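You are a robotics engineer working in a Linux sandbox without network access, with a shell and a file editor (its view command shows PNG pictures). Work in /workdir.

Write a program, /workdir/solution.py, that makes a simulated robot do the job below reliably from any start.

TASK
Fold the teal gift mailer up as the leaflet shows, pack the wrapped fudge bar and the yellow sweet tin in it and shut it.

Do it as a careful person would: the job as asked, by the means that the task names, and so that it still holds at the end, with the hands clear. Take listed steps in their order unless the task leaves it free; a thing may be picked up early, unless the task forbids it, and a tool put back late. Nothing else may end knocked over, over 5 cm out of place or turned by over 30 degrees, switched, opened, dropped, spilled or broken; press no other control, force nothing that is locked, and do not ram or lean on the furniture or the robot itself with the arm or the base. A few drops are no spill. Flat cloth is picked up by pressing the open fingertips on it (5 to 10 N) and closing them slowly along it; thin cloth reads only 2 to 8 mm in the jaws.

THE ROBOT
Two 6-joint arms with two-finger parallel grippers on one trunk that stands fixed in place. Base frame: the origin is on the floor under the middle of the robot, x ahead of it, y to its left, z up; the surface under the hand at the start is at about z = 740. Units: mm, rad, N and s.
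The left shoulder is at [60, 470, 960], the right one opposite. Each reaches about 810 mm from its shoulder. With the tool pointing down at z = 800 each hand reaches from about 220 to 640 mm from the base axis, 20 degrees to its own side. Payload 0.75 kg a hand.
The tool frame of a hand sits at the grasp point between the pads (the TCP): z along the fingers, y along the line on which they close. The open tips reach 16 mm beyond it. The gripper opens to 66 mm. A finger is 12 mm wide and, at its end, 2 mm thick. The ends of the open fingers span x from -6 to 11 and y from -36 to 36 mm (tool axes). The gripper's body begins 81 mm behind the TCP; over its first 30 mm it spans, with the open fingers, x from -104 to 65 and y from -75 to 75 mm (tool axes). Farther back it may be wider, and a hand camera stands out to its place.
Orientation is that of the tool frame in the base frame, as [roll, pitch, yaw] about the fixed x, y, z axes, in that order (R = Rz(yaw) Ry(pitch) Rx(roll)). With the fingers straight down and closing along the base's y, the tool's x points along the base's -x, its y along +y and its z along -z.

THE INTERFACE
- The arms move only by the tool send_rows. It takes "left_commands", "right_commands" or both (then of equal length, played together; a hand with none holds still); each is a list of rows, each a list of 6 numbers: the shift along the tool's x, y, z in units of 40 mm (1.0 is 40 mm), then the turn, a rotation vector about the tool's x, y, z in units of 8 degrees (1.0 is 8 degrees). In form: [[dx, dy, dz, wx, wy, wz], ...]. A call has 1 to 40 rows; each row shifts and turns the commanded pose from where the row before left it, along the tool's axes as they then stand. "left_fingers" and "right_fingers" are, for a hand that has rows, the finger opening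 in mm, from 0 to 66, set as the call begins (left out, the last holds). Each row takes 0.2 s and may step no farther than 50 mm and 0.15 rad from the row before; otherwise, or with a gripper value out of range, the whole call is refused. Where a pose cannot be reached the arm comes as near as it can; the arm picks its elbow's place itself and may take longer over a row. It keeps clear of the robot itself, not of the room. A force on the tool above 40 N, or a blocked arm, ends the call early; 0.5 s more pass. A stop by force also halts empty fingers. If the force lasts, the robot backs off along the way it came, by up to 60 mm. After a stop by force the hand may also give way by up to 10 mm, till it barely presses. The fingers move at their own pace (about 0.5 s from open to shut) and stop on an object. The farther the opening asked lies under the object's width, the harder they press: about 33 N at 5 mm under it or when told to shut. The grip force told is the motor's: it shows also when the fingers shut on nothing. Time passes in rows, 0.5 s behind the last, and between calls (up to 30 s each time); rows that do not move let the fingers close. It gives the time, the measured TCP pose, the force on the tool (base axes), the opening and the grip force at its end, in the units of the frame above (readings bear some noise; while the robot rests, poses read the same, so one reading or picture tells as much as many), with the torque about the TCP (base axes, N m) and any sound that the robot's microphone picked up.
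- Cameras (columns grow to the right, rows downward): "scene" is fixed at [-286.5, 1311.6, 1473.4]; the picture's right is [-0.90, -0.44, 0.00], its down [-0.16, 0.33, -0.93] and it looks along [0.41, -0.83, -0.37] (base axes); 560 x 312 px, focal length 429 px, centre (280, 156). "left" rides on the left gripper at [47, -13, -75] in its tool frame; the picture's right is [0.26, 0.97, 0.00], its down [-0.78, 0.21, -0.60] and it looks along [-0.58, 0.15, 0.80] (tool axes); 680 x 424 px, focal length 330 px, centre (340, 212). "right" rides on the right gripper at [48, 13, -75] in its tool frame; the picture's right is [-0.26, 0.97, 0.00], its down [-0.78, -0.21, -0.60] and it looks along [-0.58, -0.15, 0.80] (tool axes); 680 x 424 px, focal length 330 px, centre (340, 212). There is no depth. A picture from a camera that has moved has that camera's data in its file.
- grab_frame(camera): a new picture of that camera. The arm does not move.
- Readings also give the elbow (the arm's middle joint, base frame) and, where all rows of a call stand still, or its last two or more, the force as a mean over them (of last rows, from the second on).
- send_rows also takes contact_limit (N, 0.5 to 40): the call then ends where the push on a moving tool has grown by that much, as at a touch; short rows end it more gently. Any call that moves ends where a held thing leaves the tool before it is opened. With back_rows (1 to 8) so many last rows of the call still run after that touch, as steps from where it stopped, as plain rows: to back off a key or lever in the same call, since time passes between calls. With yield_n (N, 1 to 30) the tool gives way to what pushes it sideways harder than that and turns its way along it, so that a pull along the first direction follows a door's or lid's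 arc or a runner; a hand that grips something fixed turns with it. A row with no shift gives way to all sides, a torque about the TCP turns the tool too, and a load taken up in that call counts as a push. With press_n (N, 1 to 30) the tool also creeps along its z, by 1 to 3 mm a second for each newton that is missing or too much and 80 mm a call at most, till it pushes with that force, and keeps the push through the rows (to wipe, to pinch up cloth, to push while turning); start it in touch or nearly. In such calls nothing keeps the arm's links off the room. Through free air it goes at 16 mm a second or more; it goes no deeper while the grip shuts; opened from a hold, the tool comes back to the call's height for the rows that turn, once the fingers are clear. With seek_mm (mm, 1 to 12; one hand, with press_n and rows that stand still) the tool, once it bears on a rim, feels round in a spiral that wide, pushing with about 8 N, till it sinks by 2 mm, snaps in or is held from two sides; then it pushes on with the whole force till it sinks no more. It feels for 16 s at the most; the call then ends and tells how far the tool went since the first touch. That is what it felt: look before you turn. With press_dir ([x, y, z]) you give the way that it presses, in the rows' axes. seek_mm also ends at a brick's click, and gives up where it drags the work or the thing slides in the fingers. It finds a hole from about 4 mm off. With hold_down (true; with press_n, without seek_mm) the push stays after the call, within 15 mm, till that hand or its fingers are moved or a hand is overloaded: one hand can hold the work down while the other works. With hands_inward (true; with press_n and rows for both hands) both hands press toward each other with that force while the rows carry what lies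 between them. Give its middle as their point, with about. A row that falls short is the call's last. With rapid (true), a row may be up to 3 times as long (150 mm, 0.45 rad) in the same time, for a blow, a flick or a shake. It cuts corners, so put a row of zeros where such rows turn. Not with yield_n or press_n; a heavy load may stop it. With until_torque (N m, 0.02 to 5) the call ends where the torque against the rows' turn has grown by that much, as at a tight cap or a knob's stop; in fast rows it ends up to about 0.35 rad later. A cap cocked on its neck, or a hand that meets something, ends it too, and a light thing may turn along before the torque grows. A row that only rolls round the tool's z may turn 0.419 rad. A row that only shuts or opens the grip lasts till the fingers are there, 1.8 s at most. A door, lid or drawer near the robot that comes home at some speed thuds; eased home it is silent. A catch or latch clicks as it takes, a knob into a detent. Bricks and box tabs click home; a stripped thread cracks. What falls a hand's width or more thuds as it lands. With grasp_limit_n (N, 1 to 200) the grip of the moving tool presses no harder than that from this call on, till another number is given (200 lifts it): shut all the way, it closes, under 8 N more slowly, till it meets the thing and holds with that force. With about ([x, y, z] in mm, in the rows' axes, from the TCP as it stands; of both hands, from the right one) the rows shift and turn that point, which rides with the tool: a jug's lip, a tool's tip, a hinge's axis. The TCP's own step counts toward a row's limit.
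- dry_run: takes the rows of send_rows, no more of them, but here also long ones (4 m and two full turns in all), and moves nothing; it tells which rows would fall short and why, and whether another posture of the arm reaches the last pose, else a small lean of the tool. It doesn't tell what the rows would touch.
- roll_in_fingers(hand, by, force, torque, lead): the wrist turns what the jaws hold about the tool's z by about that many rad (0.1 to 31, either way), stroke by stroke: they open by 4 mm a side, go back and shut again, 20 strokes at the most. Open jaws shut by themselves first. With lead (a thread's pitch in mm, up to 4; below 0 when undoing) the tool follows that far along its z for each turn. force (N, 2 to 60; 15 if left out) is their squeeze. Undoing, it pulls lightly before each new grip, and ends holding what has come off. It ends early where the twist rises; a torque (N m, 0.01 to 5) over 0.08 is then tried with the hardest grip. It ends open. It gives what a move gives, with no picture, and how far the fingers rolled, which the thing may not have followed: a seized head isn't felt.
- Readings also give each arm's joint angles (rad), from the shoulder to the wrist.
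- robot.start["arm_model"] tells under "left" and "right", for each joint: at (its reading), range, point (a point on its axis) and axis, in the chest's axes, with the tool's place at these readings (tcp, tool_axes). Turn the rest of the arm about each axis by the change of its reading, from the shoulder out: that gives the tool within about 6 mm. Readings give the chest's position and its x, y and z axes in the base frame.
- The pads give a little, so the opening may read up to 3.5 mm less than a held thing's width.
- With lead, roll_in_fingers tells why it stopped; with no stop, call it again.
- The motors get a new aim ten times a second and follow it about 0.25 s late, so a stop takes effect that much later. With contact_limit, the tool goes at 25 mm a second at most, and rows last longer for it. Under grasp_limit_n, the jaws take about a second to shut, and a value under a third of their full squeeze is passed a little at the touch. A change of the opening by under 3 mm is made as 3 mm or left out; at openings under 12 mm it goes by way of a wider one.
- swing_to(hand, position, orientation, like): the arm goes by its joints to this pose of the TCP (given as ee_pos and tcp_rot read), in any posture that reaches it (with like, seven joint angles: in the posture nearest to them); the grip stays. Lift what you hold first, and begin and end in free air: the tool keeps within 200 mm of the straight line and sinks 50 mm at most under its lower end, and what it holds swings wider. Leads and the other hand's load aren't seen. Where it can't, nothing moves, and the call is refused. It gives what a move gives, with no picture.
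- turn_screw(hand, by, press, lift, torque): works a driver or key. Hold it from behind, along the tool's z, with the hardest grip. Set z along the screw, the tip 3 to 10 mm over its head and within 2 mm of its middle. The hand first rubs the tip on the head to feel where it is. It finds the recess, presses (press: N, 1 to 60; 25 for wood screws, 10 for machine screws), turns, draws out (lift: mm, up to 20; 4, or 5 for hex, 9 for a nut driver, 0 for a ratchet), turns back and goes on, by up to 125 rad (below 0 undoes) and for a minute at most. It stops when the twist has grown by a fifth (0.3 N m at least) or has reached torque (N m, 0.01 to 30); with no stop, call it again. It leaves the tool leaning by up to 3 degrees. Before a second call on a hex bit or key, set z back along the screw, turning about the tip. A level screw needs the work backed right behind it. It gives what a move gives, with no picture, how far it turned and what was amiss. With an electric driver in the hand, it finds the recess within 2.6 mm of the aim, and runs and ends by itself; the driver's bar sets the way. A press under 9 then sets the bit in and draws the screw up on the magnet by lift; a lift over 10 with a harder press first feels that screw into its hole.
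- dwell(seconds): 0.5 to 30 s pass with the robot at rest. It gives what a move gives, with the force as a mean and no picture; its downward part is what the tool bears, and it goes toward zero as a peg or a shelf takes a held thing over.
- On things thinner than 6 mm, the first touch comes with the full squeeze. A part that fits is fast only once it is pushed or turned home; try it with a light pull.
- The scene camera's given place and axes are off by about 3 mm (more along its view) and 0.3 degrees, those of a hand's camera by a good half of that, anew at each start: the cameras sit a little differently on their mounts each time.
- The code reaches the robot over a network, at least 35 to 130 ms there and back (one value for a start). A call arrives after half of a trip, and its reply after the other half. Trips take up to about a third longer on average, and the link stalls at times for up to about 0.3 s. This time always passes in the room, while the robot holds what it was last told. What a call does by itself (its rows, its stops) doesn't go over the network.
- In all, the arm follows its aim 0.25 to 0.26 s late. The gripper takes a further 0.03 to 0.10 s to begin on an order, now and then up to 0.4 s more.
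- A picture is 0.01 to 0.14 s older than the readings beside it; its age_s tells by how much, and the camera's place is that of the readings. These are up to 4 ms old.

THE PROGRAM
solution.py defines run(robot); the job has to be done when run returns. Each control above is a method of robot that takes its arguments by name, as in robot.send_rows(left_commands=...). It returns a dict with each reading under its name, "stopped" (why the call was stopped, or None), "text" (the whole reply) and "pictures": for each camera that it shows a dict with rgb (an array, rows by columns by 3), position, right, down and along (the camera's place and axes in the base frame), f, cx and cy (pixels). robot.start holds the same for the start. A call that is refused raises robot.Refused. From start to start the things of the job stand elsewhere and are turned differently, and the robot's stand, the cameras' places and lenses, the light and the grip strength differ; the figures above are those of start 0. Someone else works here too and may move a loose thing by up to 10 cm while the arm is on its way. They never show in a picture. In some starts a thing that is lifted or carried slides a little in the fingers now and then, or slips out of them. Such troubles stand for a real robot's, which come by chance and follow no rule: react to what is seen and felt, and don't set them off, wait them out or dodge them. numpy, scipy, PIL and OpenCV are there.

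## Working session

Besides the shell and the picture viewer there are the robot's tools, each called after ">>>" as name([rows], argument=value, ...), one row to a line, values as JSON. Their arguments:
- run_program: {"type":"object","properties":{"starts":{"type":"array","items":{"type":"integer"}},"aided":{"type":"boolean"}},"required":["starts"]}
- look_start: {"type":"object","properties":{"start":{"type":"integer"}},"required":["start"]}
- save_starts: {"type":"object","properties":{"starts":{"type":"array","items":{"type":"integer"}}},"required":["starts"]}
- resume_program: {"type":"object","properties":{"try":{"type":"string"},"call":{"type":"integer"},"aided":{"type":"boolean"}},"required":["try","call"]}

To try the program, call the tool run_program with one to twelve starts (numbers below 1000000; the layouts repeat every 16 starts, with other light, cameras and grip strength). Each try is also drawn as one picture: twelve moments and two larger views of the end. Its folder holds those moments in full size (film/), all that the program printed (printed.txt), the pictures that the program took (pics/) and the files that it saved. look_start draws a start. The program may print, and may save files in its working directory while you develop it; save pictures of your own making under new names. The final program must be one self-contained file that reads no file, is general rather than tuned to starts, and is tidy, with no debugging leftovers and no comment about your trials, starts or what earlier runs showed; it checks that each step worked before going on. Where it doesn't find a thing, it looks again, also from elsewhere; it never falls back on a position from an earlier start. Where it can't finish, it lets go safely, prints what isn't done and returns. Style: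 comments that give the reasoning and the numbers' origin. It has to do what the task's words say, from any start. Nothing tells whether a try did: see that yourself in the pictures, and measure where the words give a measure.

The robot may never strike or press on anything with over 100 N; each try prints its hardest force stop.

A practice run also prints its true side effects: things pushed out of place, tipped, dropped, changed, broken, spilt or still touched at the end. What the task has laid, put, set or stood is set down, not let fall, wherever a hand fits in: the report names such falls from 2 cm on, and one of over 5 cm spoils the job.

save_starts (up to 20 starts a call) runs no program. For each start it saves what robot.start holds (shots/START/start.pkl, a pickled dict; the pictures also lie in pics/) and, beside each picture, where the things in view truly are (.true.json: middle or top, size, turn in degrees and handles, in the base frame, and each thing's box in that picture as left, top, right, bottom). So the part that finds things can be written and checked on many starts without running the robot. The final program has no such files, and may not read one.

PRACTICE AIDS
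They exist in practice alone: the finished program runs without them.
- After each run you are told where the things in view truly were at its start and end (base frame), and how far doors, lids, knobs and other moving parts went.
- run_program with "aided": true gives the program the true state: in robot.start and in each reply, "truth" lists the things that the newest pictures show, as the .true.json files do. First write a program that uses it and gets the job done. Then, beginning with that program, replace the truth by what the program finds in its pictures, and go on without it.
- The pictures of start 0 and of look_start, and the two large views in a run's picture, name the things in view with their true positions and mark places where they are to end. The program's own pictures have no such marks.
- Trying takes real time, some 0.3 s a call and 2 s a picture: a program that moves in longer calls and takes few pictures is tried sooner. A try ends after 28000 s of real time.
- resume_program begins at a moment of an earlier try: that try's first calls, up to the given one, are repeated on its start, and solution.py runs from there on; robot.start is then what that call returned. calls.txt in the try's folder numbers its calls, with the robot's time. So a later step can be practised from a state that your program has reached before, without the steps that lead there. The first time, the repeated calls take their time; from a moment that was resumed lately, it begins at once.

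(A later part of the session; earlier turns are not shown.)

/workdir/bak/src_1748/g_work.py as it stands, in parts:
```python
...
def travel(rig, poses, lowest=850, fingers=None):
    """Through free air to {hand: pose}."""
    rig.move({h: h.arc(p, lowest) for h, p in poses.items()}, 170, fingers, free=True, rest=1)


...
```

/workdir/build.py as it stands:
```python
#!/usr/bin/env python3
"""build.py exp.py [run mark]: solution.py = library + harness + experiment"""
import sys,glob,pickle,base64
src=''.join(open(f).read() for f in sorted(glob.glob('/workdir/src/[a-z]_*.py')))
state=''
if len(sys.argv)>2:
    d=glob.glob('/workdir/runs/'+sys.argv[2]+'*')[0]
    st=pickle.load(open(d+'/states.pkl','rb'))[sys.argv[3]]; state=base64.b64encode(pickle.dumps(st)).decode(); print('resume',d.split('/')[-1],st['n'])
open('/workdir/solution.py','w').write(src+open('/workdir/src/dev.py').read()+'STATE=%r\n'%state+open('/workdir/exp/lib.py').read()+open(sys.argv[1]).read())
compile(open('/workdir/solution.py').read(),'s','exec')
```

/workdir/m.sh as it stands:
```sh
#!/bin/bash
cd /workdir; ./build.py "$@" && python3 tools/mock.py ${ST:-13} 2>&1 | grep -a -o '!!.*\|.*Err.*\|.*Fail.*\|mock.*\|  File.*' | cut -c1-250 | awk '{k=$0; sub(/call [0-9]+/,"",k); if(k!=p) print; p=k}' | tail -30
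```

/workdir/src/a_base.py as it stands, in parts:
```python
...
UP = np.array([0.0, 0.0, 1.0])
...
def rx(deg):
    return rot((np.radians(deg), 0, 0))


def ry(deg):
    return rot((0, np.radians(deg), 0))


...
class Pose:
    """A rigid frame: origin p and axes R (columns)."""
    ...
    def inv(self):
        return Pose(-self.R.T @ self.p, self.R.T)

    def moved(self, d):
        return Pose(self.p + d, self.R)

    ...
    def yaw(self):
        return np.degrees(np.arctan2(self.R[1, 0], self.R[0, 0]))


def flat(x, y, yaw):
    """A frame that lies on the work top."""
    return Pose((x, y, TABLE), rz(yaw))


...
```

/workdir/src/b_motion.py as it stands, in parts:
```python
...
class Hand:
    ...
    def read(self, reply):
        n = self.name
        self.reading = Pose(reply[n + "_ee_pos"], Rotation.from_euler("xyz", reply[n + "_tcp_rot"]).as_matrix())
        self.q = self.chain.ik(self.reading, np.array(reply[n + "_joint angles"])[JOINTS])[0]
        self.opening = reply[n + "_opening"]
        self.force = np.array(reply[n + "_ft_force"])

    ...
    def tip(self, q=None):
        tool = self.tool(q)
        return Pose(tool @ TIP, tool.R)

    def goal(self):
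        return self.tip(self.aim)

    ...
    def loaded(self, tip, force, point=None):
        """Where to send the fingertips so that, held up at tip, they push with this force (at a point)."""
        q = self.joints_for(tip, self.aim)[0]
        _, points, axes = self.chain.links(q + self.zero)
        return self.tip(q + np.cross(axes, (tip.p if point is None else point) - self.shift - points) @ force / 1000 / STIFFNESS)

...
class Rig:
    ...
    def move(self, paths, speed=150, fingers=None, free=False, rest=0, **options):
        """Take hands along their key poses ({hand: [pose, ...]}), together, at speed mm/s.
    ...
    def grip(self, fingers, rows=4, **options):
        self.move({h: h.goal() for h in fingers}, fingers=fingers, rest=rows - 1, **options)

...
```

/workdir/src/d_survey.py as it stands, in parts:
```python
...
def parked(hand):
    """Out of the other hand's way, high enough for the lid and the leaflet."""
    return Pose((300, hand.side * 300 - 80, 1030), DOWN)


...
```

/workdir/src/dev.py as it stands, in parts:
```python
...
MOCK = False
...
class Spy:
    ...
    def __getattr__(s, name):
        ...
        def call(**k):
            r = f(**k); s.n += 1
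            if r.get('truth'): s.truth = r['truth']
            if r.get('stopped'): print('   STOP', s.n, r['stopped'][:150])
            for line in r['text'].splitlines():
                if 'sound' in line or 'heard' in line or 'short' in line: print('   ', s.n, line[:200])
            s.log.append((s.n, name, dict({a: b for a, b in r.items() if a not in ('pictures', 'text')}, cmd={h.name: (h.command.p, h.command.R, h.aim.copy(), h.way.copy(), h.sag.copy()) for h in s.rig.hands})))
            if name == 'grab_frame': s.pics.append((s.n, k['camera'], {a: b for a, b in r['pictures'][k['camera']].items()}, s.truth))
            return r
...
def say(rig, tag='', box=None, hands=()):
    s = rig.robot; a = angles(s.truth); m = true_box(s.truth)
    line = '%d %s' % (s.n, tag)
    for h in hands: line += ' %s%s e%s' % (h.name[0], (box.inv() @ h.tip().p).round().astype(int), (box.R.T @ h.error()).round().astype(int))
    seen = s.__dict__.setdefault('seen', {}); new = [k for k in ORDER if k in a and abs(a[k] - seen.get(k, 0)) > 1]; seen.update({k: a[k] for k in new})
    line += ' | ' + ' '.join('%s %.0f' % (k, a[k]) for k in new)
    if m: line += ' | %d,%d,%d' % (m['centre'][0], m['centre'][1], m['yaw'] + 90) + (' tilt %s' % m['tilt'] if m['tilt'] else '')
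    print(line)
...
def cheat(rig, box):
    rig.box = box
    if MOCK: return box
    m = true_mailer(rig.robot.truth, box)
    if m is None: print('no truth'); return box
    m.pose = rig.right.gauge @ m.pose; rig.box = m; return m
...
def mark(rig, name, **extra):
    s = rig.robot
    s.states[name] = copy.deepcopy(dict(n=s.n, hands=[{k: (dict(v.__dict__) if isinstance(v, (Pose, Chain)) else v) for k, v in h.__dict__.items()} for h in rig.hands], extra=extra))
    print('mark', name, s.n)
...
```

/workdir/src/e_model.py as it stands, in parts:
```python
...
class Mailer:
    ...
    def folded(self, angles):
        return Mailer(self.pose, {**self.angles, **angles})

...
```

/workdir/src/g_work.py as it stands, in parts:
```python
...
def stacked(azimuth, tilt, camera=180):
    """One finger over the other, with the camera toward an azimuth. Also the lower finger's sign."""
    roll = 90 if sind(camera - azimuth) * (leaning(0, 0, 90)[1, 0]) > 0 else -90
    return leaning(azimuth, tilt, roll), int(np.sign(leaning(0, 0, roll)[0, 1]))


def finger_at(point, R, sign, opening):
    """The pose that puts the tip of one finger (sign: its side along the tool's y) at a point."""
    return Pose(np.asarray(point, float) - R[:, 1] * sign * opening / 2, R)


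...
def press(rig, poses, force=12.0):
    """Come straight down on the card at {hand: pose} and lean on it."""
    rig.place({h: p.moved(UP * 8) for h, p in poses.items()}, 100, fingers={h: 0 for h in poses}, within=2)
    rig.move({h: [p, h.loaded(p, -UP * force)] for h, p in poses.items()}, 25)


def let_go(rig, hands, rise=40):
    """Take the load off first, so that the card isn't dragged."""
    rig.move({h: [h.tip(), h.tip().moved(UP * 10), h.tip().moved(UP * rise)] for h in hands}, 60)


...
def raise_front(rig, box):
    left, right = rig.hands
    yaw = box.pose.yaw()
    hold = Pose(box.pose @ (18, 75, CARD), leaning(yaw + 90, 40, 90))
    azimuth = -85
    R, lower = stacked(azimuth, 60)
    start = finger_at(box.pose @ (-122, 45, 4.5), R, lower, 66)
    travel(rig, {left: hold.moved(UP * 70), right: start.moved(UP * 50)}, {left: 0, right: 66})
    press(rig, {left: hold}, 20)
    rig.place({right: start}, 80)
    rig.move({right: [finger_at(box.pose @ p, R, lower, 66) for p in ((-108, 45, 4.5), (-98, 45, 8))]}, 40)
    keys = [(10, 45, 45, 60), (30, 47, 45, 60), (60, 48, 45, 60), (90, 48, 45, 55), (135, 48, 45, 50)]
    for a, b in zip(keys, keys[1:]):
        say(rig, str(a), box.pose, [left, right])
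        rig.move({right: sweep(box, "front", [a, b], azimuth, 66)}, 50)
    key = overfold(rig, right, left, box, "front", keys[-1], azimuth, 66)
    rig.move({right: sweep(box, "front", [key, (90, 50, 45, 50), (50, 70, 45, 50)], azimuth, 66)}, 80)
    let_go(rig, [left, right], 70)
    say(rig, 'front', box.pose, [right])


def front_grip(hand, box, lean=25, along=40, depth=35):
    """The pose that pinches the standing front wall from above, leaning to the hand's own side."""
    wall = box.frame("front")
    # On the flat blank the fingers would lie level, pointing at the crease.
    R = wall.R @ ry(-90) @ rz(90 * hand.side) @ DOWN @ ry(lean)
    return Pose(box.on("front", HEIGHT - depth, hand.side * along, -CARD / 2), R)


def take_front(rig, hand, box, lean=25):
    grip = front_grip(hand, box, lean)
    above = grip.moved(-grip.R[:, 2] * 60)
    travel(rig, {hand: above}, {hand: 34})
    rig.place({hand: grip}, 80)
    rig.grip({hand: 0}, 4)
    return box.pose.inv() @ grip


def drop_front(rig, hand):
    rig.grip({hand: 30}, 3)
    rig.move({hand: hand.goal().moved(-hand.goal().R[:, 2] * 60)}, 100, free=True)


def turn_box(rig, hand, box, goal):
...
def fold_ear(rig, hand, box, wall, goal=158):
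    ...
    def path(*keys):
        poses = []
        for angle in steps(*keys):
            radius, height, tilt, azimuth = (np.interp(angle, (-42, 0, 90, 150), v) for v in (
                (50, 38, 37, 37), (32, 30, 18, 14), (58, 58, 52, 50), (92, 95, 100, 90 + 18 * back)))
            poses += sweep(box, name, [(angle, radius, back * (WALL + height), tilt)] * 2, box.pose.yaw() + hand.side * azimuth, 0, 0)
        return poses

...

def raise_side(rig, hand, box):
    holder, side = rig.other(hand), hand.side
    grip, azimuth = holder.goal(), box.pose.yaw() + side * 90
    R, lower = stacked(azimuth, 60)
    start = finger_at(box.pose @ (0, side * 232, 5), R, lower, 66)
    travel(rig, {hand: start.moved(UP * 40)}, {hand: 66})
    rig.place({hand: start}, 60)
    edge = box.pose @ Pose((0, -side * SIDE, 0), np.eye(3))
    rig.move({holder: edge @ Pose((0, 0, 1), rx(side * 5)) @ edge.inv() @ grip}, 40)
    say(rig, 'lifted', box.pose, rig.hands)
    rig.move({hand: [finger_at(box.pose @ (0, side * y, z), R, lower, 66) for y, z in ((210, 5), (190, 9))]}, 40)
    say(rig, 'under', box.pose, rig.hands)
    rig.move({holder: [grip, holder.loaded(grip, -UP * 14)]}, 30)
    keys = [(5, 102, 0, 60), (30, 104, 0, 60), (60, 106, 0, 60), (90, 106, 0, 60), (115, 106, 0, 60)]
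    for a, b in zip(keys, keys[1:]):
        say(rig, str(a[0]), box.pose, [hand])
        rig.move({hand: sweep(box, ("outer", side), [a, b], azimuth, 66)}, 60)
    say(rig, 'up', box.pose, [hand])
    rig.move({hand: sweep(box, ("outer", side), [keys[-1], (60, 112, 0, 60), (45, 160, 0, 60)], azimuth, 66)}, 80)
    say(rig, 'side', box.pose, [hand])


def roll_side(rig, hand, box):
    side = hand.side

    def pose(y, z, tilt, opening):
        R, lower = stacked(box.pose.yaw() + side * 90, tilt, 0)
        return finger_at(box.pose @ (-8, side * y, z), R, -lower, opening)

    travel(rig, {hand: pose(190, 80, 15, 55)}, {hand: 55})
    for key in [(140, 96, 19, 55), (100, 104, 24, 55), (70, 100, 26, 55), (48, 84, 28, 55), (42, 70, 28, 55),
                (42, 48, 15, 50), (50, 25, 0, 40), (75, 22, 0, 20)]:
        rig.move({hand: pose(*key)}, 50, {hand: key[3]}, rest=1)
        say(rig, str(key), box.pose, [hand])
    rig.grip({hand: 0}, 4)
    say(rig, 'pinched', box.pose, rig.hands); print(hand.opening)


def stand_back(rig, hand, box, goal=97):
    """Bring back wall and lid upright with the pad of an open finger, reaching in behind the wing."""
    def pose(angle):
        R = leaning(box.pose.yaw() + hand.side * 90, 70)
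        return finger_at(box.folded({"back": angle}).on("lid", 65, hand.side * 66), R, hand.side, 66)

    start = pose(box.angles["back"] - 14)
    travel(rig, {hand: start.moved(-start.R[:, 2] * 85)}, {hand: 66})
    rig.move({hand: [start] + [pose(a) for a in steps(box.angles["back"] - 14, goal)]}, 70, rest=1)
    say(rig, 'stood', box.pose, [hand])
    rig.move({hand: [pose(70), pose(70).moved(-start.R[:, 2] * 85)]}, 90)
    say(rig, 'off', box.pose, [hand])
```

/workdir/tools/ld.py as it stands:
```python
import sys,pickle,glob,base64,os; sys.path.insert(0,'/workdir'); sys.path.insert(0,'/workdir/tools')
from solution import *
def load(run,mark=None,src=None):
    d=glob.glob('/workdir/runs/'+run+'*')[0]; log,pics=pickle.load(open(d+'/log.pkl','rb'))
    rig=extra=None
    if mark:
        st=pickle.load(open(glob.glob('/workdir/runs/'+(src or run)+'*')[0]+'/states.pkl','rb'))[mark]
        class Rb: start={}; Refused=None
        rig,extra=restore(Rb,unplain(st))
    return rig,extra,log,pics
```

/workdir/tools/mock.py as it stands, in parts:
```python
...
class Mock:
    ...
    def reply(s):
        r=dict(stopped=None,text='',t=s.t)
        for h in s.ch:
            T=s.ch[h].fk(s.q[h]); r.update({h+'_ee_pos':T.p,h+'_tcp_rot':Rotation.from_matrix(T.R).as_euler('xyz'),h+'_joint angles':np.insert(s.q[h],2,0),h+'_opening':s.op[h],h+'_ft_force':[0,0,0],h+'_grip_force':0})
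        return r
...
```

```bash
cd /workdir && python3 - <<'EOF'
import sys; sys.path.insert(0,'tools')
from ld import *
_,_,log,pics=load('037')
print([k for k in log[-1][2]])
for t in log[-1][2]['truth']:
    if 'left' in t['name'] and ('inner' in t['name'] or 'top' in t['name']): print(t)
EOF
tail -3 runs/037_start13/calls.txt; grep -il "click\|thud" runs/*/printed.txt runs/*/calls.txt | head
```

```text
['stopped', 't', 'left_ee_pos', 'left_tcp_rot', 'left_ft_force', 'left_mean force', 'left_torque', 'left_opening', 'left_grip_force', 'left_joint angles', 'left_elbow', 'right_ee_pos', 'right_tcp_rot', 'right_ft_force', 'right_mean force', 'right_torque', 'right_opening', 'right_grip_force', 'right_joint angles', 'right_elbow', "left joints allow a turn about the tool's z of", 'chest position', 'chest axes', 'truth', 'cmd']
{'name': 'teal gift mailer left inner wall', 'centre': [399.0, 51.0, 775.0], 'handles': [[399.0, 51.0, 753.0]], 'moves': 'turns', 'axis': [1.0, -0.05, 0.0], 'pivot': [399.0, 51.0, 805.0], 'now': 111.6, 'shut_open': [90.0, 0.0]}
{'name': 'teal gift mailer left wall top', 'centre': [399.0, 54.0, 804.0], 'moves': 'turns', 'axis': [1.0, -0.05, 0.0], 'pivot': [399.0, 58.0, 802.0], 'now': 68.4, 'shut_open': [90.0, 0.0]}
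220 606.7 s send_rows
221 608.2 s send_rows
222 609.8 s send_rows
```

View /workdir/runs/037_start13/film.png

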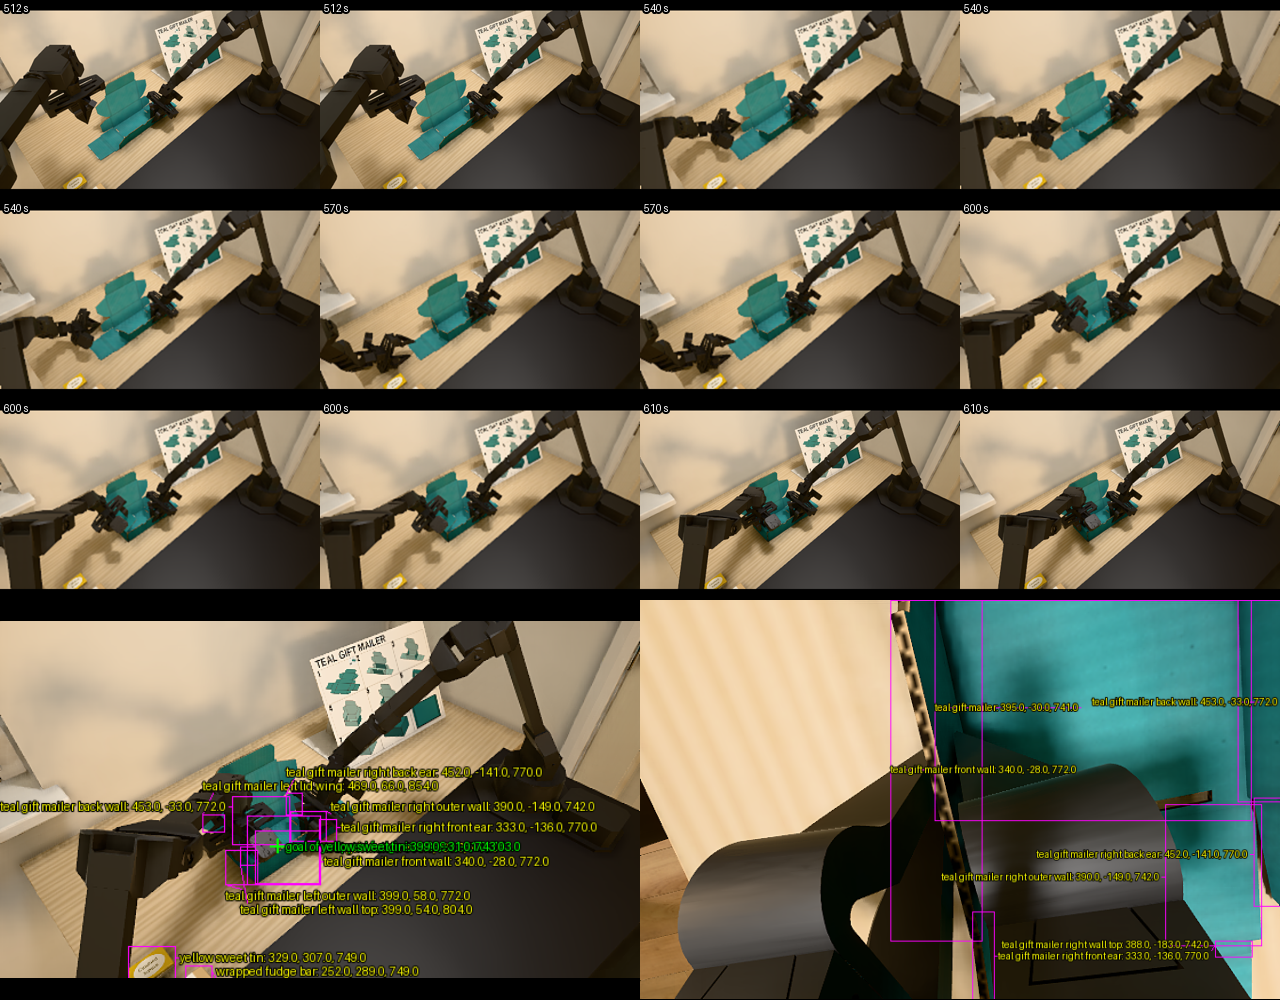

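```bash
cd /workdir && cat > exp/e18.py <<'EOF'
def experiment(rig,box):
    L,R=rig.hands
    if not MOCK: print([l[:200] for l in rig.reply['text'].splitlines() if not l.startswith(('left','right','chest','t:'))])
    g=L.goal()
    rig.move({L:L.loaded(g,-UP*12)},30,rest=2); say(rig,'down',box.pose,[L])
    for w in (12,16,24,40):
        rig.grip({L:w},4); say(rig,str(w),box.pose,[L])
    rig.grip({L:11},5); say(rig,'11',box.pose,[L]); print(L.opening)
    rig.grip({L:0},5); say(rig,'0',box.pose,[L]); print(L.opening)
EOF
./m.sh exp/e18.py 037 rolled
```

```text
resume 037_start13 222
mock time 10 s, 229 calls
```

>>> resume_program(try="037_start13", call=222, aided=true)

```text
start 13: the program ran to its end; ended at 621 s after 7 calls; force stops 0; side effects: giftbox front is still touched; giftbox left side is still touched; giftbox left inner is still touched; picture: runs/038_start13/film.png
truly, at the start (base frame, mm): teal gift mailer middle [327.0, -157.0, 741.0], turned -77.0 degrees; wrapped fudge bar middle [303.0, 149.0, 749.0], turned 3.0 degrees; teal gift mailer inside top [331.0, -156.0, 743.0], turned -77.0 degrees; yellow sweet tin middle [497.0, 104.0, 749.0], turned 19.0 degrees; teal gift mailer left inner wall middle [285.0, 24.0, 741.0], turned to 0.0 degrees (shut 90.0, open 0.0); teal gift mailer left wall top middle [293.0, -8.0, 741.0], turned to 0.0 degrees (shut 90.0, open 0.0); teal gift mailer left back ear middle [383.0, -33.0, 741.0], turned to 0.0 degrees (shut 90.0, open 0.0); teal gift mailer left outer wall middle [300.0, -41.0, 741.0], turned to -0.0 degrees (shut 90.0, open 0.0); teal gift mailer right outer wall middle [354.0, -273.0, 741.0], turned to -0.0 degrees (shut 90.0, open 0.0); teal gift mailer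 right wall top middle [361.0, -306.0, 741.0], turned to 0.0 degrees (shut 90.0, open 0.0); teal gift mailer right back ear middle [432.0, -244.0, 741.0], turned to 0.0 degrees (shut 90.0, open 0.0); teal gift mailer right inner wall middle [369.0, -338.0, 741.0], turned to 0.0 degrees (shut 90.0, open 0.0); teal gift mailer left lid wing middle [467.0, -23.0, 741.0], turned to 0.0 degrees (shut 90.0, open 0.0); teal gift mailer right front ear middle [271.0, -281.0, 741.0], turned to -0.0 degrees (shut 90.0, open 0.0); teal gift mailer back wall middle [409.0, -138.0, 741.0], turned to -0.0 degrees (shut 90.0, open 0.0); teal gift mailer left front ear middle [222.0, -70.0, 741.0], turned to -0.0 degrees (shut 90.0, open 0.0)
truly, at the end (base frame, mm): teal gift mailer middle [393.0, -27.0, 742.0], turned -91.0 degrees; wrapped fudge bar middle [252.0, 289.0, 749.0], turned -91.0 degrees; yellow sweet tin middle [329.0, 307.0, 749.0], turned -91.0 degrees; teal gift mailer left outer wall middle [395.0, 61.0, 772.0], turned to 90.0 degrees (shut 90.0, open 0.0); teal gift mailer left wall top middle [395.0, 58.0, 804.0], turned to 69.2 degrees (shut 90.0, open 0.0); teal gift mailer front wall middle [338.0, -26.0, 772.0], turned to 86.5 degrees (shut 90.0, open 0.0); teal gift mailer left back ear middle [429.0, 57.0, 774.0], turned to 89.5 degrees (shut 90.0, open 0.0); teal gift mailer right front ear middle [333.0, -134.0, 770.0], turned to -5.7 degrees (shut 90.0, open 0.0); teal gift mailer right outer wall middle [390.0, -146.0, 742.0], turned to 0.6 degrees (shut 90.0, open 0.0); teal gift mailer back wall middle [451.0, -29.0, 772.0], turned to 81.8 degrees (shut 90.0, open 0.0); teal gift mailer right wall top middle [390.0, -180.0, 742.0], turned to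 0.1 degrees (shut 90.0, open 0.0); teal gift mailer left lid wing middle [464.0, 71.0, 854.0], turned to 0.1 degrees (shut 90.0, open 0.0); teal gift mailer right back ear middle [452.0, -137.0, 770.0], turned to -8.5 degrees (shut 90.0, open 0.0); teal gift mailer lid middle [462.0, -29.0, 853.0], turned to 0.9 degrees (shut 90.0, open 0.0); teal gift mailer right inner wall middle [389.0, -213.0, 743.0], turned to -0.0 degrees (shut 90.0, open 0.0); teal gift mailer right lid wing middle [459.0, -128.0, 854.0], turned to 0.1 degrees (shut 90.0, open 0.0)
truly, parts that move: teal gift mailer left inner wall turns from 90 (shut) to 0 (open) degrees: 0 at the start, 0 to 111.7 on the way, 110.9 at the end; teal gift mailer left wall top turns from 90 (shut) to 0 (open) degrees: 0 at the start, 0 to 77.4 on the way, 69.2 at the end; teal gift mailer left back ear turns from 90 (shut) to 0 (open) degrees: 0 at the start, 0 to 94.6 on the way, 89.5 at the end; teal gift mailer left outer wall turns from 90 (shut) to 0 (open) degrees: -0 at the start, -0.1 to 90.4 on the way, 90 at the end; teal gift mailer right outer wall turns from 90 (shut) to 0 (open) degrees: -0 at the start, -0 to 4.5 on the way, 0.6 at the end; teal gift mailer right wall top turns from 90 (shut) to 0 (open) degrees: 0 at the start, -0.1 to 0.1 on the way, 0.1 at the end; teal gift mailer right back ear turns from 90 (shut) to 0 (open) degrees: 0 at the start, -8.6 to 0 on the way, -8.5 at the end; teal gift mailer right inner wall turns from 90 (shut) to 0 (open) degrees: 0 at the start, 0 to 0 on the way, -0 at the end
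[]
223 down l[-2 84 28] e[13 -8 22] | FW 86 BW 82 lO 90 lT 68 lI 112 lBE 90 rFE -6 rBE -9 | 395,-30,-3
224 12 l[-8 87 14] e[ 6 -6  8] | lT 70 lI 110 | 395,-30,-2
225 16 l[-10  89  11] e[ 5 -4  5] |  | 395,-30,-2
226 24 l[-10  91   9] e[ 4 -2  3] | lI 109 | 395,-30,-2
227 40 l[-10  92   8] e[ 4 -1  2] | lT 67 lI 104 | 395,-30,-2
228 11 l[-14  88   7] e[ 0 -5  1] | lT 69 lI 111 | 393,-28,-1
11.0
229 0 l[-15  87   7] e[ 0 -5  1] |  | 393,-27,-1
8.3
```

```bash
cd /workdir && python3 - <<'EOF'
p='/workdir/src/g_work.py'; s=open(p).read()
s=s.replace("""                (42, 48, 15, 50), (50, 25, 0, 40), (75, 22, 0, 20)]:""","""                (60, 63, 28, 34), (72, 60, 28, 21), (72, 50, 22, 20), (73, 38, 12, 18), (76, 25, 4, 15), (78, 15, 0, 12)]:""")
s=s.replace("""    rig.grip({hand: 0}, 4)
    say(rig, 'pinched'""","""    say(rig, 'pinched'""")
open(p,'w').write(s)
p='/workdir/src/dev.py'; s=open(p).read()
s=s.replace("if 'sound' in line or 'heard' in line or 'short' in line:","if any(w in line for w in ('sound', 'heard', 'short', 'click', 'thud', 'micro')):")
open(p,'w').write(s)
EOF
cat > exp/e18.py <<'EOF'
def experiment(rig,box):
    L,R=rig.hands
    box=cheat(rig,box)
    roll_side(rig,L,box)
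    mark(rig,'rolled',box=box)
    for w in (8,0,12,24,40):
        rig.grip({L:w},4); say(rig,str(w),box.pose,[L])
    print(rig.reply['text'][-300:])
EOF
./m.sh exp/e18.py 037 side
```

```text
resume 037_start13 212
mock time 28 s, 229 calls
```

>>> resume_program(try="037_start13", call=212, aided=true)

```text
start 13: the program ran to its end; ended at 619 s after 17 calls; force stops 0; side effects: giftbox front is still touched; giftbox left inner is still touched; picture: runs/039_start13/film.png
truly, at the start (base frame, mm): teal gift mailer middle [327.0, -157.0, 741.0], turned -77.0 degrees; wrapped fudge bar middle [303.0, 149.0, 749.0], turned 3.0 degrees; teal gift mailer inside top [331.0, -156.0, 743.0], turned -77.0 degrees; yellow sweet tin middle [497.0, 104.0, 749.0], turned 19.0 degrees; teal gift mailer left inner wall middle [285.0, 24.0, 741.0], turned to 0.0 degrees (shut 90.0, open 0.0); teal gift mailer left wall top middle [293.0, -8.0, 741.0], turned to 0.0 degrees (shut 90.0, open 0.0); teal gift mailer left back ear middle [383.0, -33.0, 741.0], turned to 0.0 degrees (shut 90.0, open 0.0); teal gift mailer left outer wall middle [300.0, -41.0, 741.0], turned to -0.0 degrees (shut 90.0, open 0.0); teal gift mailer right outer wall middle [354.0, -273.0, 741.0], turned to -0.0 degrees (shut 90.0, open 0.0); teal gift mailer right wall top middle [361.0, -306.0, 741.0], turned to 0.0 degrees (shut 90.0, open 0.0); teal gift mailer right back ear middle [432.0, -244.0, 741.0], turned to 0.0 degrees (shut 90.0, open 0.0); teal gift mailer right inner wall middle [369.0, -338.0, 741.0], turned to 0.0 degrees (shut 90.0, open 0.0); teal gift mailer left lid wing middle [467.0, -23.0, 741.0], turned to 0.0 degrees (shut 90.0, open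 0.0); teal gift mailer right front ear middle [271.0, -281.0, 741.0], turned to -0.0 degrees (shut 90.0, open 0.0); teal gift mailer back wall middle [409.0, -138.0, 741.0], turned to -0.0 degrees (shut 90.0, open 0.0); teal gift mailer left front ear middle [222.0, -70.0, 741.0], turned to -0.0 degrees (shut 90.0, open 0.0)
truly, at the end (base frame, mm): teal gift mailer middle [398.0, -32.0, 741.0], turned -92.0 degrees; wrapped fudge bar middle [252.0, 289.0, 749.0], turned -91.0 degrees; yellow sweet tin middle [329.0, 307.0, 749.0], turned -91.0 degrees; teal gift mailer left outer wall middle [401.0, 57.0, 772.0], turned to 88.5 degrees (shut 90.0, open 0.0); teal gift mailer left wall top middle [401.0, 55.0, 804.0], turned to 67.7 degrees (shut 90.0, open 0.0); teal gift mailer left back ear middle [436.0, 52.0, 774.0], turned to 89.2 degrees (shut 90.0, open 0.0); teal gift mailer front wall middle [342.0, -29.0, 772.0], turned to 86.4 degrees (shut 90.0, open 0.0); teal gift mailer right front ear middle [335.0, -137.0, 770.0], turned to -5.7 degrees (shut 90.0, open 0.0); teal gift mailer right outer wall middle [392.0, -151.0, 742.0], turned to 0.7 degrees (shut 90.0, open 0.0); teal gift mailer back wall middle [455.0, -34.0, 772.0], turned to 81.8 degrees (shut 90.0, open 0.0); teal gift mailer left lid wing middle [471.0, 65.0, 854.0], turned to 0.1 degrees (shut 90.0, open 0.0); teal gift mailer right wall top middle [391.0, -184.0, 742.0], turned to 0.1 degrees (shut 90.0, open 0.0); teal gift mailer right back ear middle [454.0, -142.0, 770.0], turned to -8.5 degrees (shut 90.0, open 0.0); teal gift mailer lid middle [466.0, -35.0, 853.0], turned to 0.7 degrees (shut 90.0, open 0.0); teal gift mailer right inner wall middle [389.0, -218.0, 743.0],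 turned to -0.0 degrees (shut 90.0, open 0.0); teal gift mailer right lid wing middle [462.0, -134.0, 854.0], turned to 0.1 degrees (shut 90.0, open 0.0)
truly, parts that move: teal gift mailer left inner wall turns from 90 (shut) to 0 (open) degrees: 0 at the start, 0 to 101.8 on the way, 90.6 at the end; teal gift mailer left wall top turns from 90 (shut) to 0 (open) degrees: 0 at the start, 0 to 78.4 on the way, 67.7 at the end; teal gift mailer left back ear turns from 90 (shut) to 0 (open) degrees: 0 at the start, 0 to 95.6 on the way, 89.2 at the end; teal gift mailer left outer wall turns from 90 (shut) to 0 (open) degrees: -0 at the start, -0.1 to 90.8 on the way, 88.5 at the end; teal gift mailer right outer wall turns from 90 (shut) to 0 (open) degrees: -0 at the start, -0 to 4.5 on the way, 0.7 at the end; teal gift mailer right wall top turns from 90 (shut) to 0 (open) degrees: 0 at the start, -0.1 to 0.1 on the way, 0.1 at the end; teal gift mailer right back ear turns from 90 (shut) to 0 (open) degrees: 0 at the start, -8.6 to 0 on the way, -8.5 at the end; teal gift mailer right inner wall turns from 90 (shut) to 0 (open) degrees: 0 at the start, 0 to 0 on the way, -0 at the end
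214 (140, 96, 19, 55) l[ -7 167  89] e[1 1 2] | FW 86 BW 80 lO 56 lT 19 lI 3 lBE 81 rFE -6 rBE -9 | 394,-29,-2
215 (100, 104, 24, 55) l[ -6 128  93] e[2 3 0] | BW 79 lO 74 lT 20 lBE 85 | 394,-29,-2
216 (70, 100, 26, 55) l[-5 97 89] e[3 2 1] | LID 1 lO 90 lT 22 lI 4 lBE 90 | 394,-29,-2
217 (48, 84, 28, 55) l[-4 76 72] e[4 4 1] | lT 49 lI 12 | 394,-29,-2
218 (42, 70, 28, 55) l[-3 68 60] e[5 2 3] | lT 57 lI 24 lBE 92 | 394,-29,-2
219 (60, 63, 28, 34) l[-1 75 61] e[7 0 6] | lO 89 lT 65 lI 18 lBE 89 | 395,-31,-3
220 (72, 60, 28, 21) l[-1 80 62] e[ 7 -1  6] | lT 69 lI 17 | 396,-31,-3
221 (72, 50, 22, 20) l[ 0 78 59] e[ 8 -3 13] | BW 80 lO 90 lT 76 lI 23 lBE 95 | 396,-31,-3
222 (73, 38, 12, 18) l[ 1 79 51] e[ 9 -3 15] | lT 78 lI 61 | 396,-31,-3
   STOP 223 stopped in row 5 (left hand): the held thing left the tool; the commanded pose is now the measured one
223 (76, 25, 4, 15) l[ 2 81 43] e[0 0 0] | lT 77 lI 92 lBE 93 | 396,-31,-3
224 (78, 15, 0, 12) l[ 5 79 43] e[13 -5 28] | BW 82 lI 93 | 399,-33,-3
224 pinched l[ 5 79 43] e[13 -5 28] r[-51 -43  25] e[12  7 16] |  | 399,-33,-3
12.2
mark rolled 224
225 8 l[ 5 79 43] e[13 -5 28] | lT 76 | 399,-33,-3
226 0 l[ 5 79 43] e[13 -5 28] |  | 399,-33,-3
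227 12 l[-1 80 23] e[ 7 -4  8] | lT 71 lI 102 lBE 90 | 398,-32,-3
228 24 l[-1 80 22] e[ 7 -4  7] | lO 89 lT 70 lI 97 | 398,-32,-3
229 40 l[-1 81 21] e[ 7 -3  6] | lT 68 lI 91 lBE 89 | 398,-32,-2
ening: 1.8
right_grip_force: 33.6
right_joint angles: [0.862, 0.567, 0.0, 1.836, 0.531, 0.459, 1.969]
right_elbow: [198.1, -309.2, 1180.8]
left joints allow a turn about the tool's z of: [0.698, -5.236]
chest position: [0.2, 0.2, 960.2]
chest axes: [[1.0, 0.0, 0.0], [0.0, 1.0, 0.0], [0.0, 0.0, 1.0]]
```

```bash
cd /workdir && cat > exp/e18.py <<'EOF'
def experiment(rig,box):
    L,R=rig.hands
    box=cheat(rig,box)
    def pose(y,z,tilt):
        return Pose(box.pose@(-8,y,z),stacked(box.pose.yaw()+90,tilt,0)[0])
    rig.grip({L:18},3)
    rig.move({L:pose(85,40,0)},40,rest=1); say(rig,'up',box.pose,[L])
    rig.grip({L:0},4); say(rig,'pinch',box.pose,[L]); print(L.opening)
    top=box.pose@Pose((0,89.7,62),np.eye(3)); g=L.tip()
    for a in (0,6,12,18):
        rig.move({L:L.loaded(top@Pose((0,0,0),rx(a))@top.inv()@g,-UP*12)},30,rest=2); say(rig,str(a),box.pose,[L]); print(L.opening,end=' ')
    rig.move({L:top@Pose((0,0,0),rx(18))@top.inv()@g},30,rest=2); say(rig,'unload',box.pose,[L])
    for w in (24,40):
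        rig.grip({L:w},4); say(rig,str(w),box.pose,[L])
EOF
./m.sh exp/e18.py 037 rolled
```

```text
resume 037_start13 222
!! call 229 {'hands': 15}
mock time 15 s, 232 calls
```

>>> resume_program(try="037_start13", call=222, aided=true)

```text
start 13: the program ran to its end; ended at 628 s after 10 calls; force stops 0; side effects: giftbox front is still touched; picture: runs/040_start13/film.png
truly, at the start (base frame, mm): teal gift mailer middle [327.0, -157.0, 741.0], turned -77.0 degrees; wrapped fudge bar middle [303.0, 149.0, 749.0], turned 3.0 degrees; teal gift mailer inside top [331.0, -156.0, 743.0], turned -77.0 degrees; yellow sweet tin middle [497.0, 104.0, 749.0], turned 19.0 degrees; teal gift mailer left inner wall middle [285.0, 24.0, 741.0], turned to 0.0 degrees (shut 90.0, open 0.0); teal gift mailer left wall top middle [293.0, -8.0, 741.0], turned to 0.0 degrees (shut 90.0, open 0.0); teal gift mailer left back ear middle [383.0, -33.0, 741.0], turned to 0.0 degrees (shut 90.0, open 0.0); teal gift mailer left outer wall middle [300.0, -41.0, 741.0], turned to -0.0 degrees (shut 90.0, open 0.0); teal gift mailer right outer wall middle [354.0, -273.0, 741.0], turned to -0.0 degrees (shut 90.0, open 0.0); teal gift mailer right wall top middle [361.0, -306.0, 741.0], turned to 0.0 degrees (shut 90.0, open 0.0); teal gift mailer right back ear middle [432.0, -244.0, 741.0], turned to 0.0 degrees (shut 90.0, open 0.0); teal gift mailer right inner wall middle [369.0, -338.0, 741.0], turned to 0.0 degrees (shut 90.0, open 0.0); teal gift mailer left lid wing middle [467.0, -23.0, 741.0], turned to 0.0 degrees (shut 90.0, open 0.0); teal gift mailer right front ear middle [271.0, -281.0, 741.0], turned to -0.0 degrees (shut 90.0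, open 0.0); teal gift mailer back wall middle [409.0, -138.0, 741.0], turned to -0.0 degrees (shut 90.0, open 0.0); teal gift mailer left front ear middle [222.0, -70.0, 741.0], turned to -0.0 degrees (shut 90.0, open 0.0)
truly, at the end (base frame, mm): teal gift mailer middle [395.0, -31.0, 742.0], turned -92.0 degrees; wrapped fudge bar middle [252.0, 289.0, 749.0], turned -91.0 degrees; teal gift mailer inside top [399.0, -31.0, 743.0], turned -92.0 degrees; yellow sweet tin middle [329.0, 307.0, 749.0], turned -91.0 degrees; teal gift mailer left wall top middle [399.0, 55.0, 803.0], turned to 78.2 degrees (shut 90.0, open 0.0); teal gift mailer left inner wall middle [399.0, 51.0, 774.0], turned to 101.0 degrees (shut 90.0, open 0.0); teal gift mailer left outer wall middle [399.0, 58.0, 772.0], turned to 89.6 degrees (shut 90.0, open 0.0); teal gift mailer front wall middle [340.0, -28.0, 772.0], turned to 87.1 degrees (shut 90.0, open 0.0); teal gift mailer right front ear middle [333.0, -136.0, 770.0], turned to -5.7 degrees (shut 90.0, open 0.0); teal gift mailer right outer wall middle [390.0, -149.0, 742.0], turned to 0.7 degrees (shut 90.0, open 0.0); teal gift mailer back wall middle [450.0, -33.0, 772.0], turned to 87.5 degrees (shut 90.0, open 0.0); teal gift mailer lid middle [453.0, -33.0, 855.0], turned to 0.6 degrees (shut 90.0, open 0.0); teal gift mailer right wall top middle [388.0, -183.0, 742.0], turned to 0.1 degrees (shut 90.0, open 0.0); teal gift mailer right back ear middle [449.0, -141.0, 771.0], turned to -8.5 degrees (shut 90.0, open 0.0); teal gift mailer right lid wing middle [448.0, -132.0, 855.0], turned to 0.1 degrees (shut 90.0, open 0.0); teal gift mailer right inner wall middle [387.0, -217.0, 743.0], turned to -0.0 degrees (shut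 90.0, open 0.0)
truly, parts that move: teal gift mailer left inner wall turns from 90 (shut) to 0 (open) degrees: 0 at the start, 0 to 113.3 on the way, 101 at the end; teal gift mailer left wall top turns from 90 (shut) to 0 (open) degrees: 0 at the start, 0 to 79.6 on the way, 78.2 at the end; teal gift mailer left back ear turns from 90 (shut) to 0 (open) degrees: 0 at the start, 0 to 0 on the way, 0 at the end; teal gift mailer left outer wall turns from 90 (shut) to 0 (open) degrees: -0 at the start, -0 to 90.4 on the way, 89.6 at the end; teal gift mailer right outer wall turns from 90 (shut) to 0 (open) degrees: -0 at the start, -0 to 0.7 on the way, 0.7 at the end; teal gift mailer right wall top turns from 90 (shut) to 0 (open) degrees: 0 at the start, 0 to 0.1 on the way, 0.1 at the end; teal gift mailer right back ear turns from 90 (shut) to 0 (open) degrees: 0 at the start, -8.6 to 0 on the way, -8.5 at the end; teal gift mailer right inner wall turns from 90 (shut) to 0 (open) degrees: 0 at the start, 0 to 0 on the way, -0 at the end
224 up l[-5 84 41] e[ 3 -1  1] | FW 87 BW 82 lO 89 lT 62 lI 101 rFE -6 rBE -9 | 395,-30,-3 tilt 1
225 pinch l[-4 85 41] e[4 0 1] | lO 90 lT 67 lI 113 | 396,-31,-3
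8.1
226 0 l[-3 85 40] e[ 7 -7 16] |  | 396,-31,-3
8.1 227 6 l[-4 86 40] e[ 6 -8 15] | lT 73 lI 107 | 396,-31,-3
9.2 228 12 l[-4 86 40] e[ 6 -8 15] | lT 79 lI 101 | 396,-31,-3
10.8     229 heard: click, click
229 18 l[-4 87 39] e[ 6 -8 15] | BW 83 | 396,-31,-3
13.1 230 unload l[-4 87 40] e[ 0 -5 -1] |  | 396,-31,-3
231 24 l[-1 88 46] e[ 3 -4  5] | BW 87 | 395,-31,-3
232 40 l[-1 88 47] e[ 3 -4  6] |  | 395,-31,-2
```

```bash
cd /workdir && python3 - <<'EOF'
p='/workdir/src/g_work.py'; s=open(p).read()
a=s.index('def roll_side('); b=s.index('def stand_back(')
s=s[:a]+'''def roll_side(rig, hand, box):
    side = hand.side

    def pose(y, z, tilt, opening):
        R, lower = stacked(box.pose.yaw() + side * 90, tilt, 0)
        return finger_at(box.pose @ (-6, side * y, z), R, -lower, opening)

    travel(rig, {hand: pose(190, 80, 15, 55)}, {hand: 55})
    rig.move({hand: [pose(*key, 55) for key in ((140, 96, 19), (100, 104, 24), (70, 100, 26), (48, 84, 28), (42, 68, 28))]}, 70)
    for key in (42, 46, 15, 50), (50, 30, 0, 40), (61, 32, 0, 29), (71, 36, 0, 19), (80, 38, 0, 10):
        say(rig, str(key), box.pose, [hand])
        rig.move({hand: pose(*key)}, 50, {hand: key[3]})
    rig.grip({hand: 0}, 3)
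    say(rig, 'pinched', box.pose, rig.hands); print(hand.opening)
    grip, top = hand.tip(), box.pose @ Pose((0, side * 90, 62), np.eye(3))
    for tilt in 16, 22:
        tilted = top @ Pose((0, 0, 0), rx(side * tilt)) @ top.inv() @ grip
        rig.move({hand: hand.loaded(tilted, -UP * 12)}, 40, rest=2)
        say(rig, 'tilted', box.pose, [hand])
        if "click" in rig.reply["text"]:
            break
    rig.move({hand: tilted}, 30)
    rig.move({hand: [pose(70, 45, 0, 30), pose(70, 85, 0, 30)]}, 80, {hand: 30})
    say(rig, 'open', box.pose, [hand])


def press_top(rig, hand, box):
    on = Pose(box.pose @ (-6, hand.side * 85, 63), stacked(box.pose.yaw() + hand.side * 90, 0, 0)[0])
    press(rig, {hand: on.moved(UP * 3)}, 22)
    say(rig, 'pressed', box.pose, [hand])
    let_go(rig, [hand])
    say(rig, 'off', box.pose, [hand])


'''+s[b:]
open(p,'w').write(s)
EOF
cat > exp/e18.py <<'EOF'
def experiment(rig,box):
    L,R=rig.hands
    box=cheat(rig,box)
    roll_side(rig,L,box)
    box=cheat(rig,box)
    if MOCK: rig.box=box=box.folded({('outer',1):90,('top',1):90,('inner',1):90})
    press_top(rig,L,box)
    rig.move({R:R.tip()},30)
    drop_front(rig,R)
    travel(rig,{R:parked(R)}); box=cheat(rig,box); say(rig,'free',box.pose)
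    mark(rig,'left',box=box)
    take_front(rig,L,box.folded({'front':88}))
    box=cheat(rig,box)
    for wall in ('front','back'):
        fold_ear(rig,R,box,wall)
        box=cheat(rig,box)
        if MOCK: rig.box=box=box.folded({(wall+' ear',-1):77})
    mark(rig,'ears',box=box)
    raise_side(rig,R,box)
    box=cheat(rig,box)
    if MOCK: rig.box=box=box.folded({('outer',-1):45})
    mark(rig,'side',box=box)
    roll_side(rig,R,box)
    box=cheat(rig,box)
    press_top(rig,R,box)
    mark(rig,'rolled',box=box)
EOF
./m.sh exp/e18.py 037 side
```

```text
resume 037_start13 212
!! call 222 {'hands': 8}
!! call 224 {'hands': 13}
!! call 242 {'right rail leaflet': -30, 'right wrist leaflet': -18, 'right fore leaflet': 0}
!! call 243 {'right rail leaflet': -31, 'right wrist leaflet': -26, 'right fore leaflet': -12}
!! call 244 {'right rail leaflet': -27, 'right wrist leaflet': -23, 'right fore leaflet': -5}
!! call 245 {'right rail leaflet': 9}
!! call 249 {'right rail leaflet': 6, 'right d405 leaflet': -30}
!! call 250 {'right fingers leaflet': -6, 'right rail leaflet': -11, 'right d405 leaflet': -46}
!! call 252 {'right fingers leaflet': -7, 'right rail leaflet': -11, 'right d405 leaflet': -44}
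!! call 253 {'right fingers leaflet': 4, 'right rail leaflet': -10, 'right d405 leaflet': -35}
!! call 254 {'right fingers leaflet': 5, 'right rail leaflet': -4, 'right d405 leaflet': -30}
!! call 255 {'right d405 leaflet': -11}
!! call 258 {'right d405 leaflet': 5}
!! call 267 {'hands': 8}
!! call 268 {'hands': 3}
!! call 269 {'hands': 7}
!! call 270 {'hands': 3}
mock time 128 s, 273 calls
```

```bash
cd /workdir && python3 - <<'EOF'
p='/workdir/src/g_work.py'; s=open(p).read()
s=s.replace("return finger_at(box.pose @ (-6, side * y, z), R, -lower, opening)","return finger_at(box.pose @ (-2, side * y, z), R @ ry(7), -lower, opening)")
s=s.replace("on = Pose(box.pose @ (-6, hand.side * 85, 63), stacked(box.pose.yaw() + hand.side * 90, 0, 0)[0])","on = Pose(box.pose @ (-2, hand.side * 85, 63), stacked(box.pose.yaw() + hand.side * 90, 0, 0)[0] @ ry(7))")
s=s.replace("def front_grip(hand, box, lean=25, along=40, depth=35):","def front_grip(hand, box, lean=32, along=38, depth=30):").replace("def take_front(rig, hand, box, lean=25):\n    grip = front_grip(hand, box, lean)","def take_front(rig, hand, box):\n    grip = front_grip(hand, box.folded({'front': 88}))")
open(p,'w').write(s)
p='/workdir/exp/e18.py'; s=open(p).read()
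s=s.replace("    take_front(rig,L,box.folded({'front':88}))\n","    turn_box(rig,L,box,flat(345,40,0))\n")
open(p,'w').write(s)
EOF
./m.sh exp/e18.py 037 side
```

```text
resume 037_start13 212
!! call 222 {'hands': 8}
!! call 224 {'hands': 13}
!! call 236 {'right d405 platform': -11}
!! call 237 {'right d405 platform': -22}
!! call 238 {'right d405 platform': -16}
!! call 251 {'right d405 leaflet': -1}
!! call 253 {'right d405 leaflet': 1}
mock time 135 s, 274 calls
```

```bash
cd /workdir && python3 - <<'EOF'
p='/workdir/src/g_work.py'; s=open(p).read()
a=s.index('def raise_side('); b=s.index('def roll_side(')
t=s[a:b].replace("stacked(azimuth, 60)","stacked(azimuth, 60, 0)").replace("azimuth, 66)","azimuth, 66, 0)")
s=s[:a]+t+s[b:]
open(p,'w').write(s)
EOF
sed -i 's/flat(345,40,0)/flat(385,60,0)/' exp/e18.py; ./m.sh exp/e18.py 037 side
```

```text
resume 037_start13 212
!! call 222 {'hands': 8}
!! call 224 {'hands': 13}
!! call 243 {'right wrist leaflet': 0}
!! call 244 {'right wrist leaflet': -1}
mock time 133 s, 275 calls
```

```bash
cd /workdir && sed -i 's/flat(385,60,0)/flat(380,75,0)/' exp/e18.py; ./m.sh exp/e18.py 037 side
```

```text
resume 037_start13 212
!! call 222 {'hands': 8}
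!! call 224 {'hands': 13}
!! call 243 {'right wrist leaflet': 7}
  File "/workdir/tools/mock.py", line 91, in <module>
  File "/workdir/tools/mock.py", line 90, in main
mock time %.0f s, %d calls'%(m.t,m.n))
  File "/workdir/solution.py", line 1304, in experiment
  File "/workdir/solution.py", line 1114, in roll_side
  File "/workdir/solution.py", line 317, in move
  File "/workdir/solution.py", line 237, in rows
    raise Failed("the %s hand cannot reach %s" % (self.name, np.round(pose.p)))
solution.Failed: the right hand cannot reach [378. -19. 778.]
```

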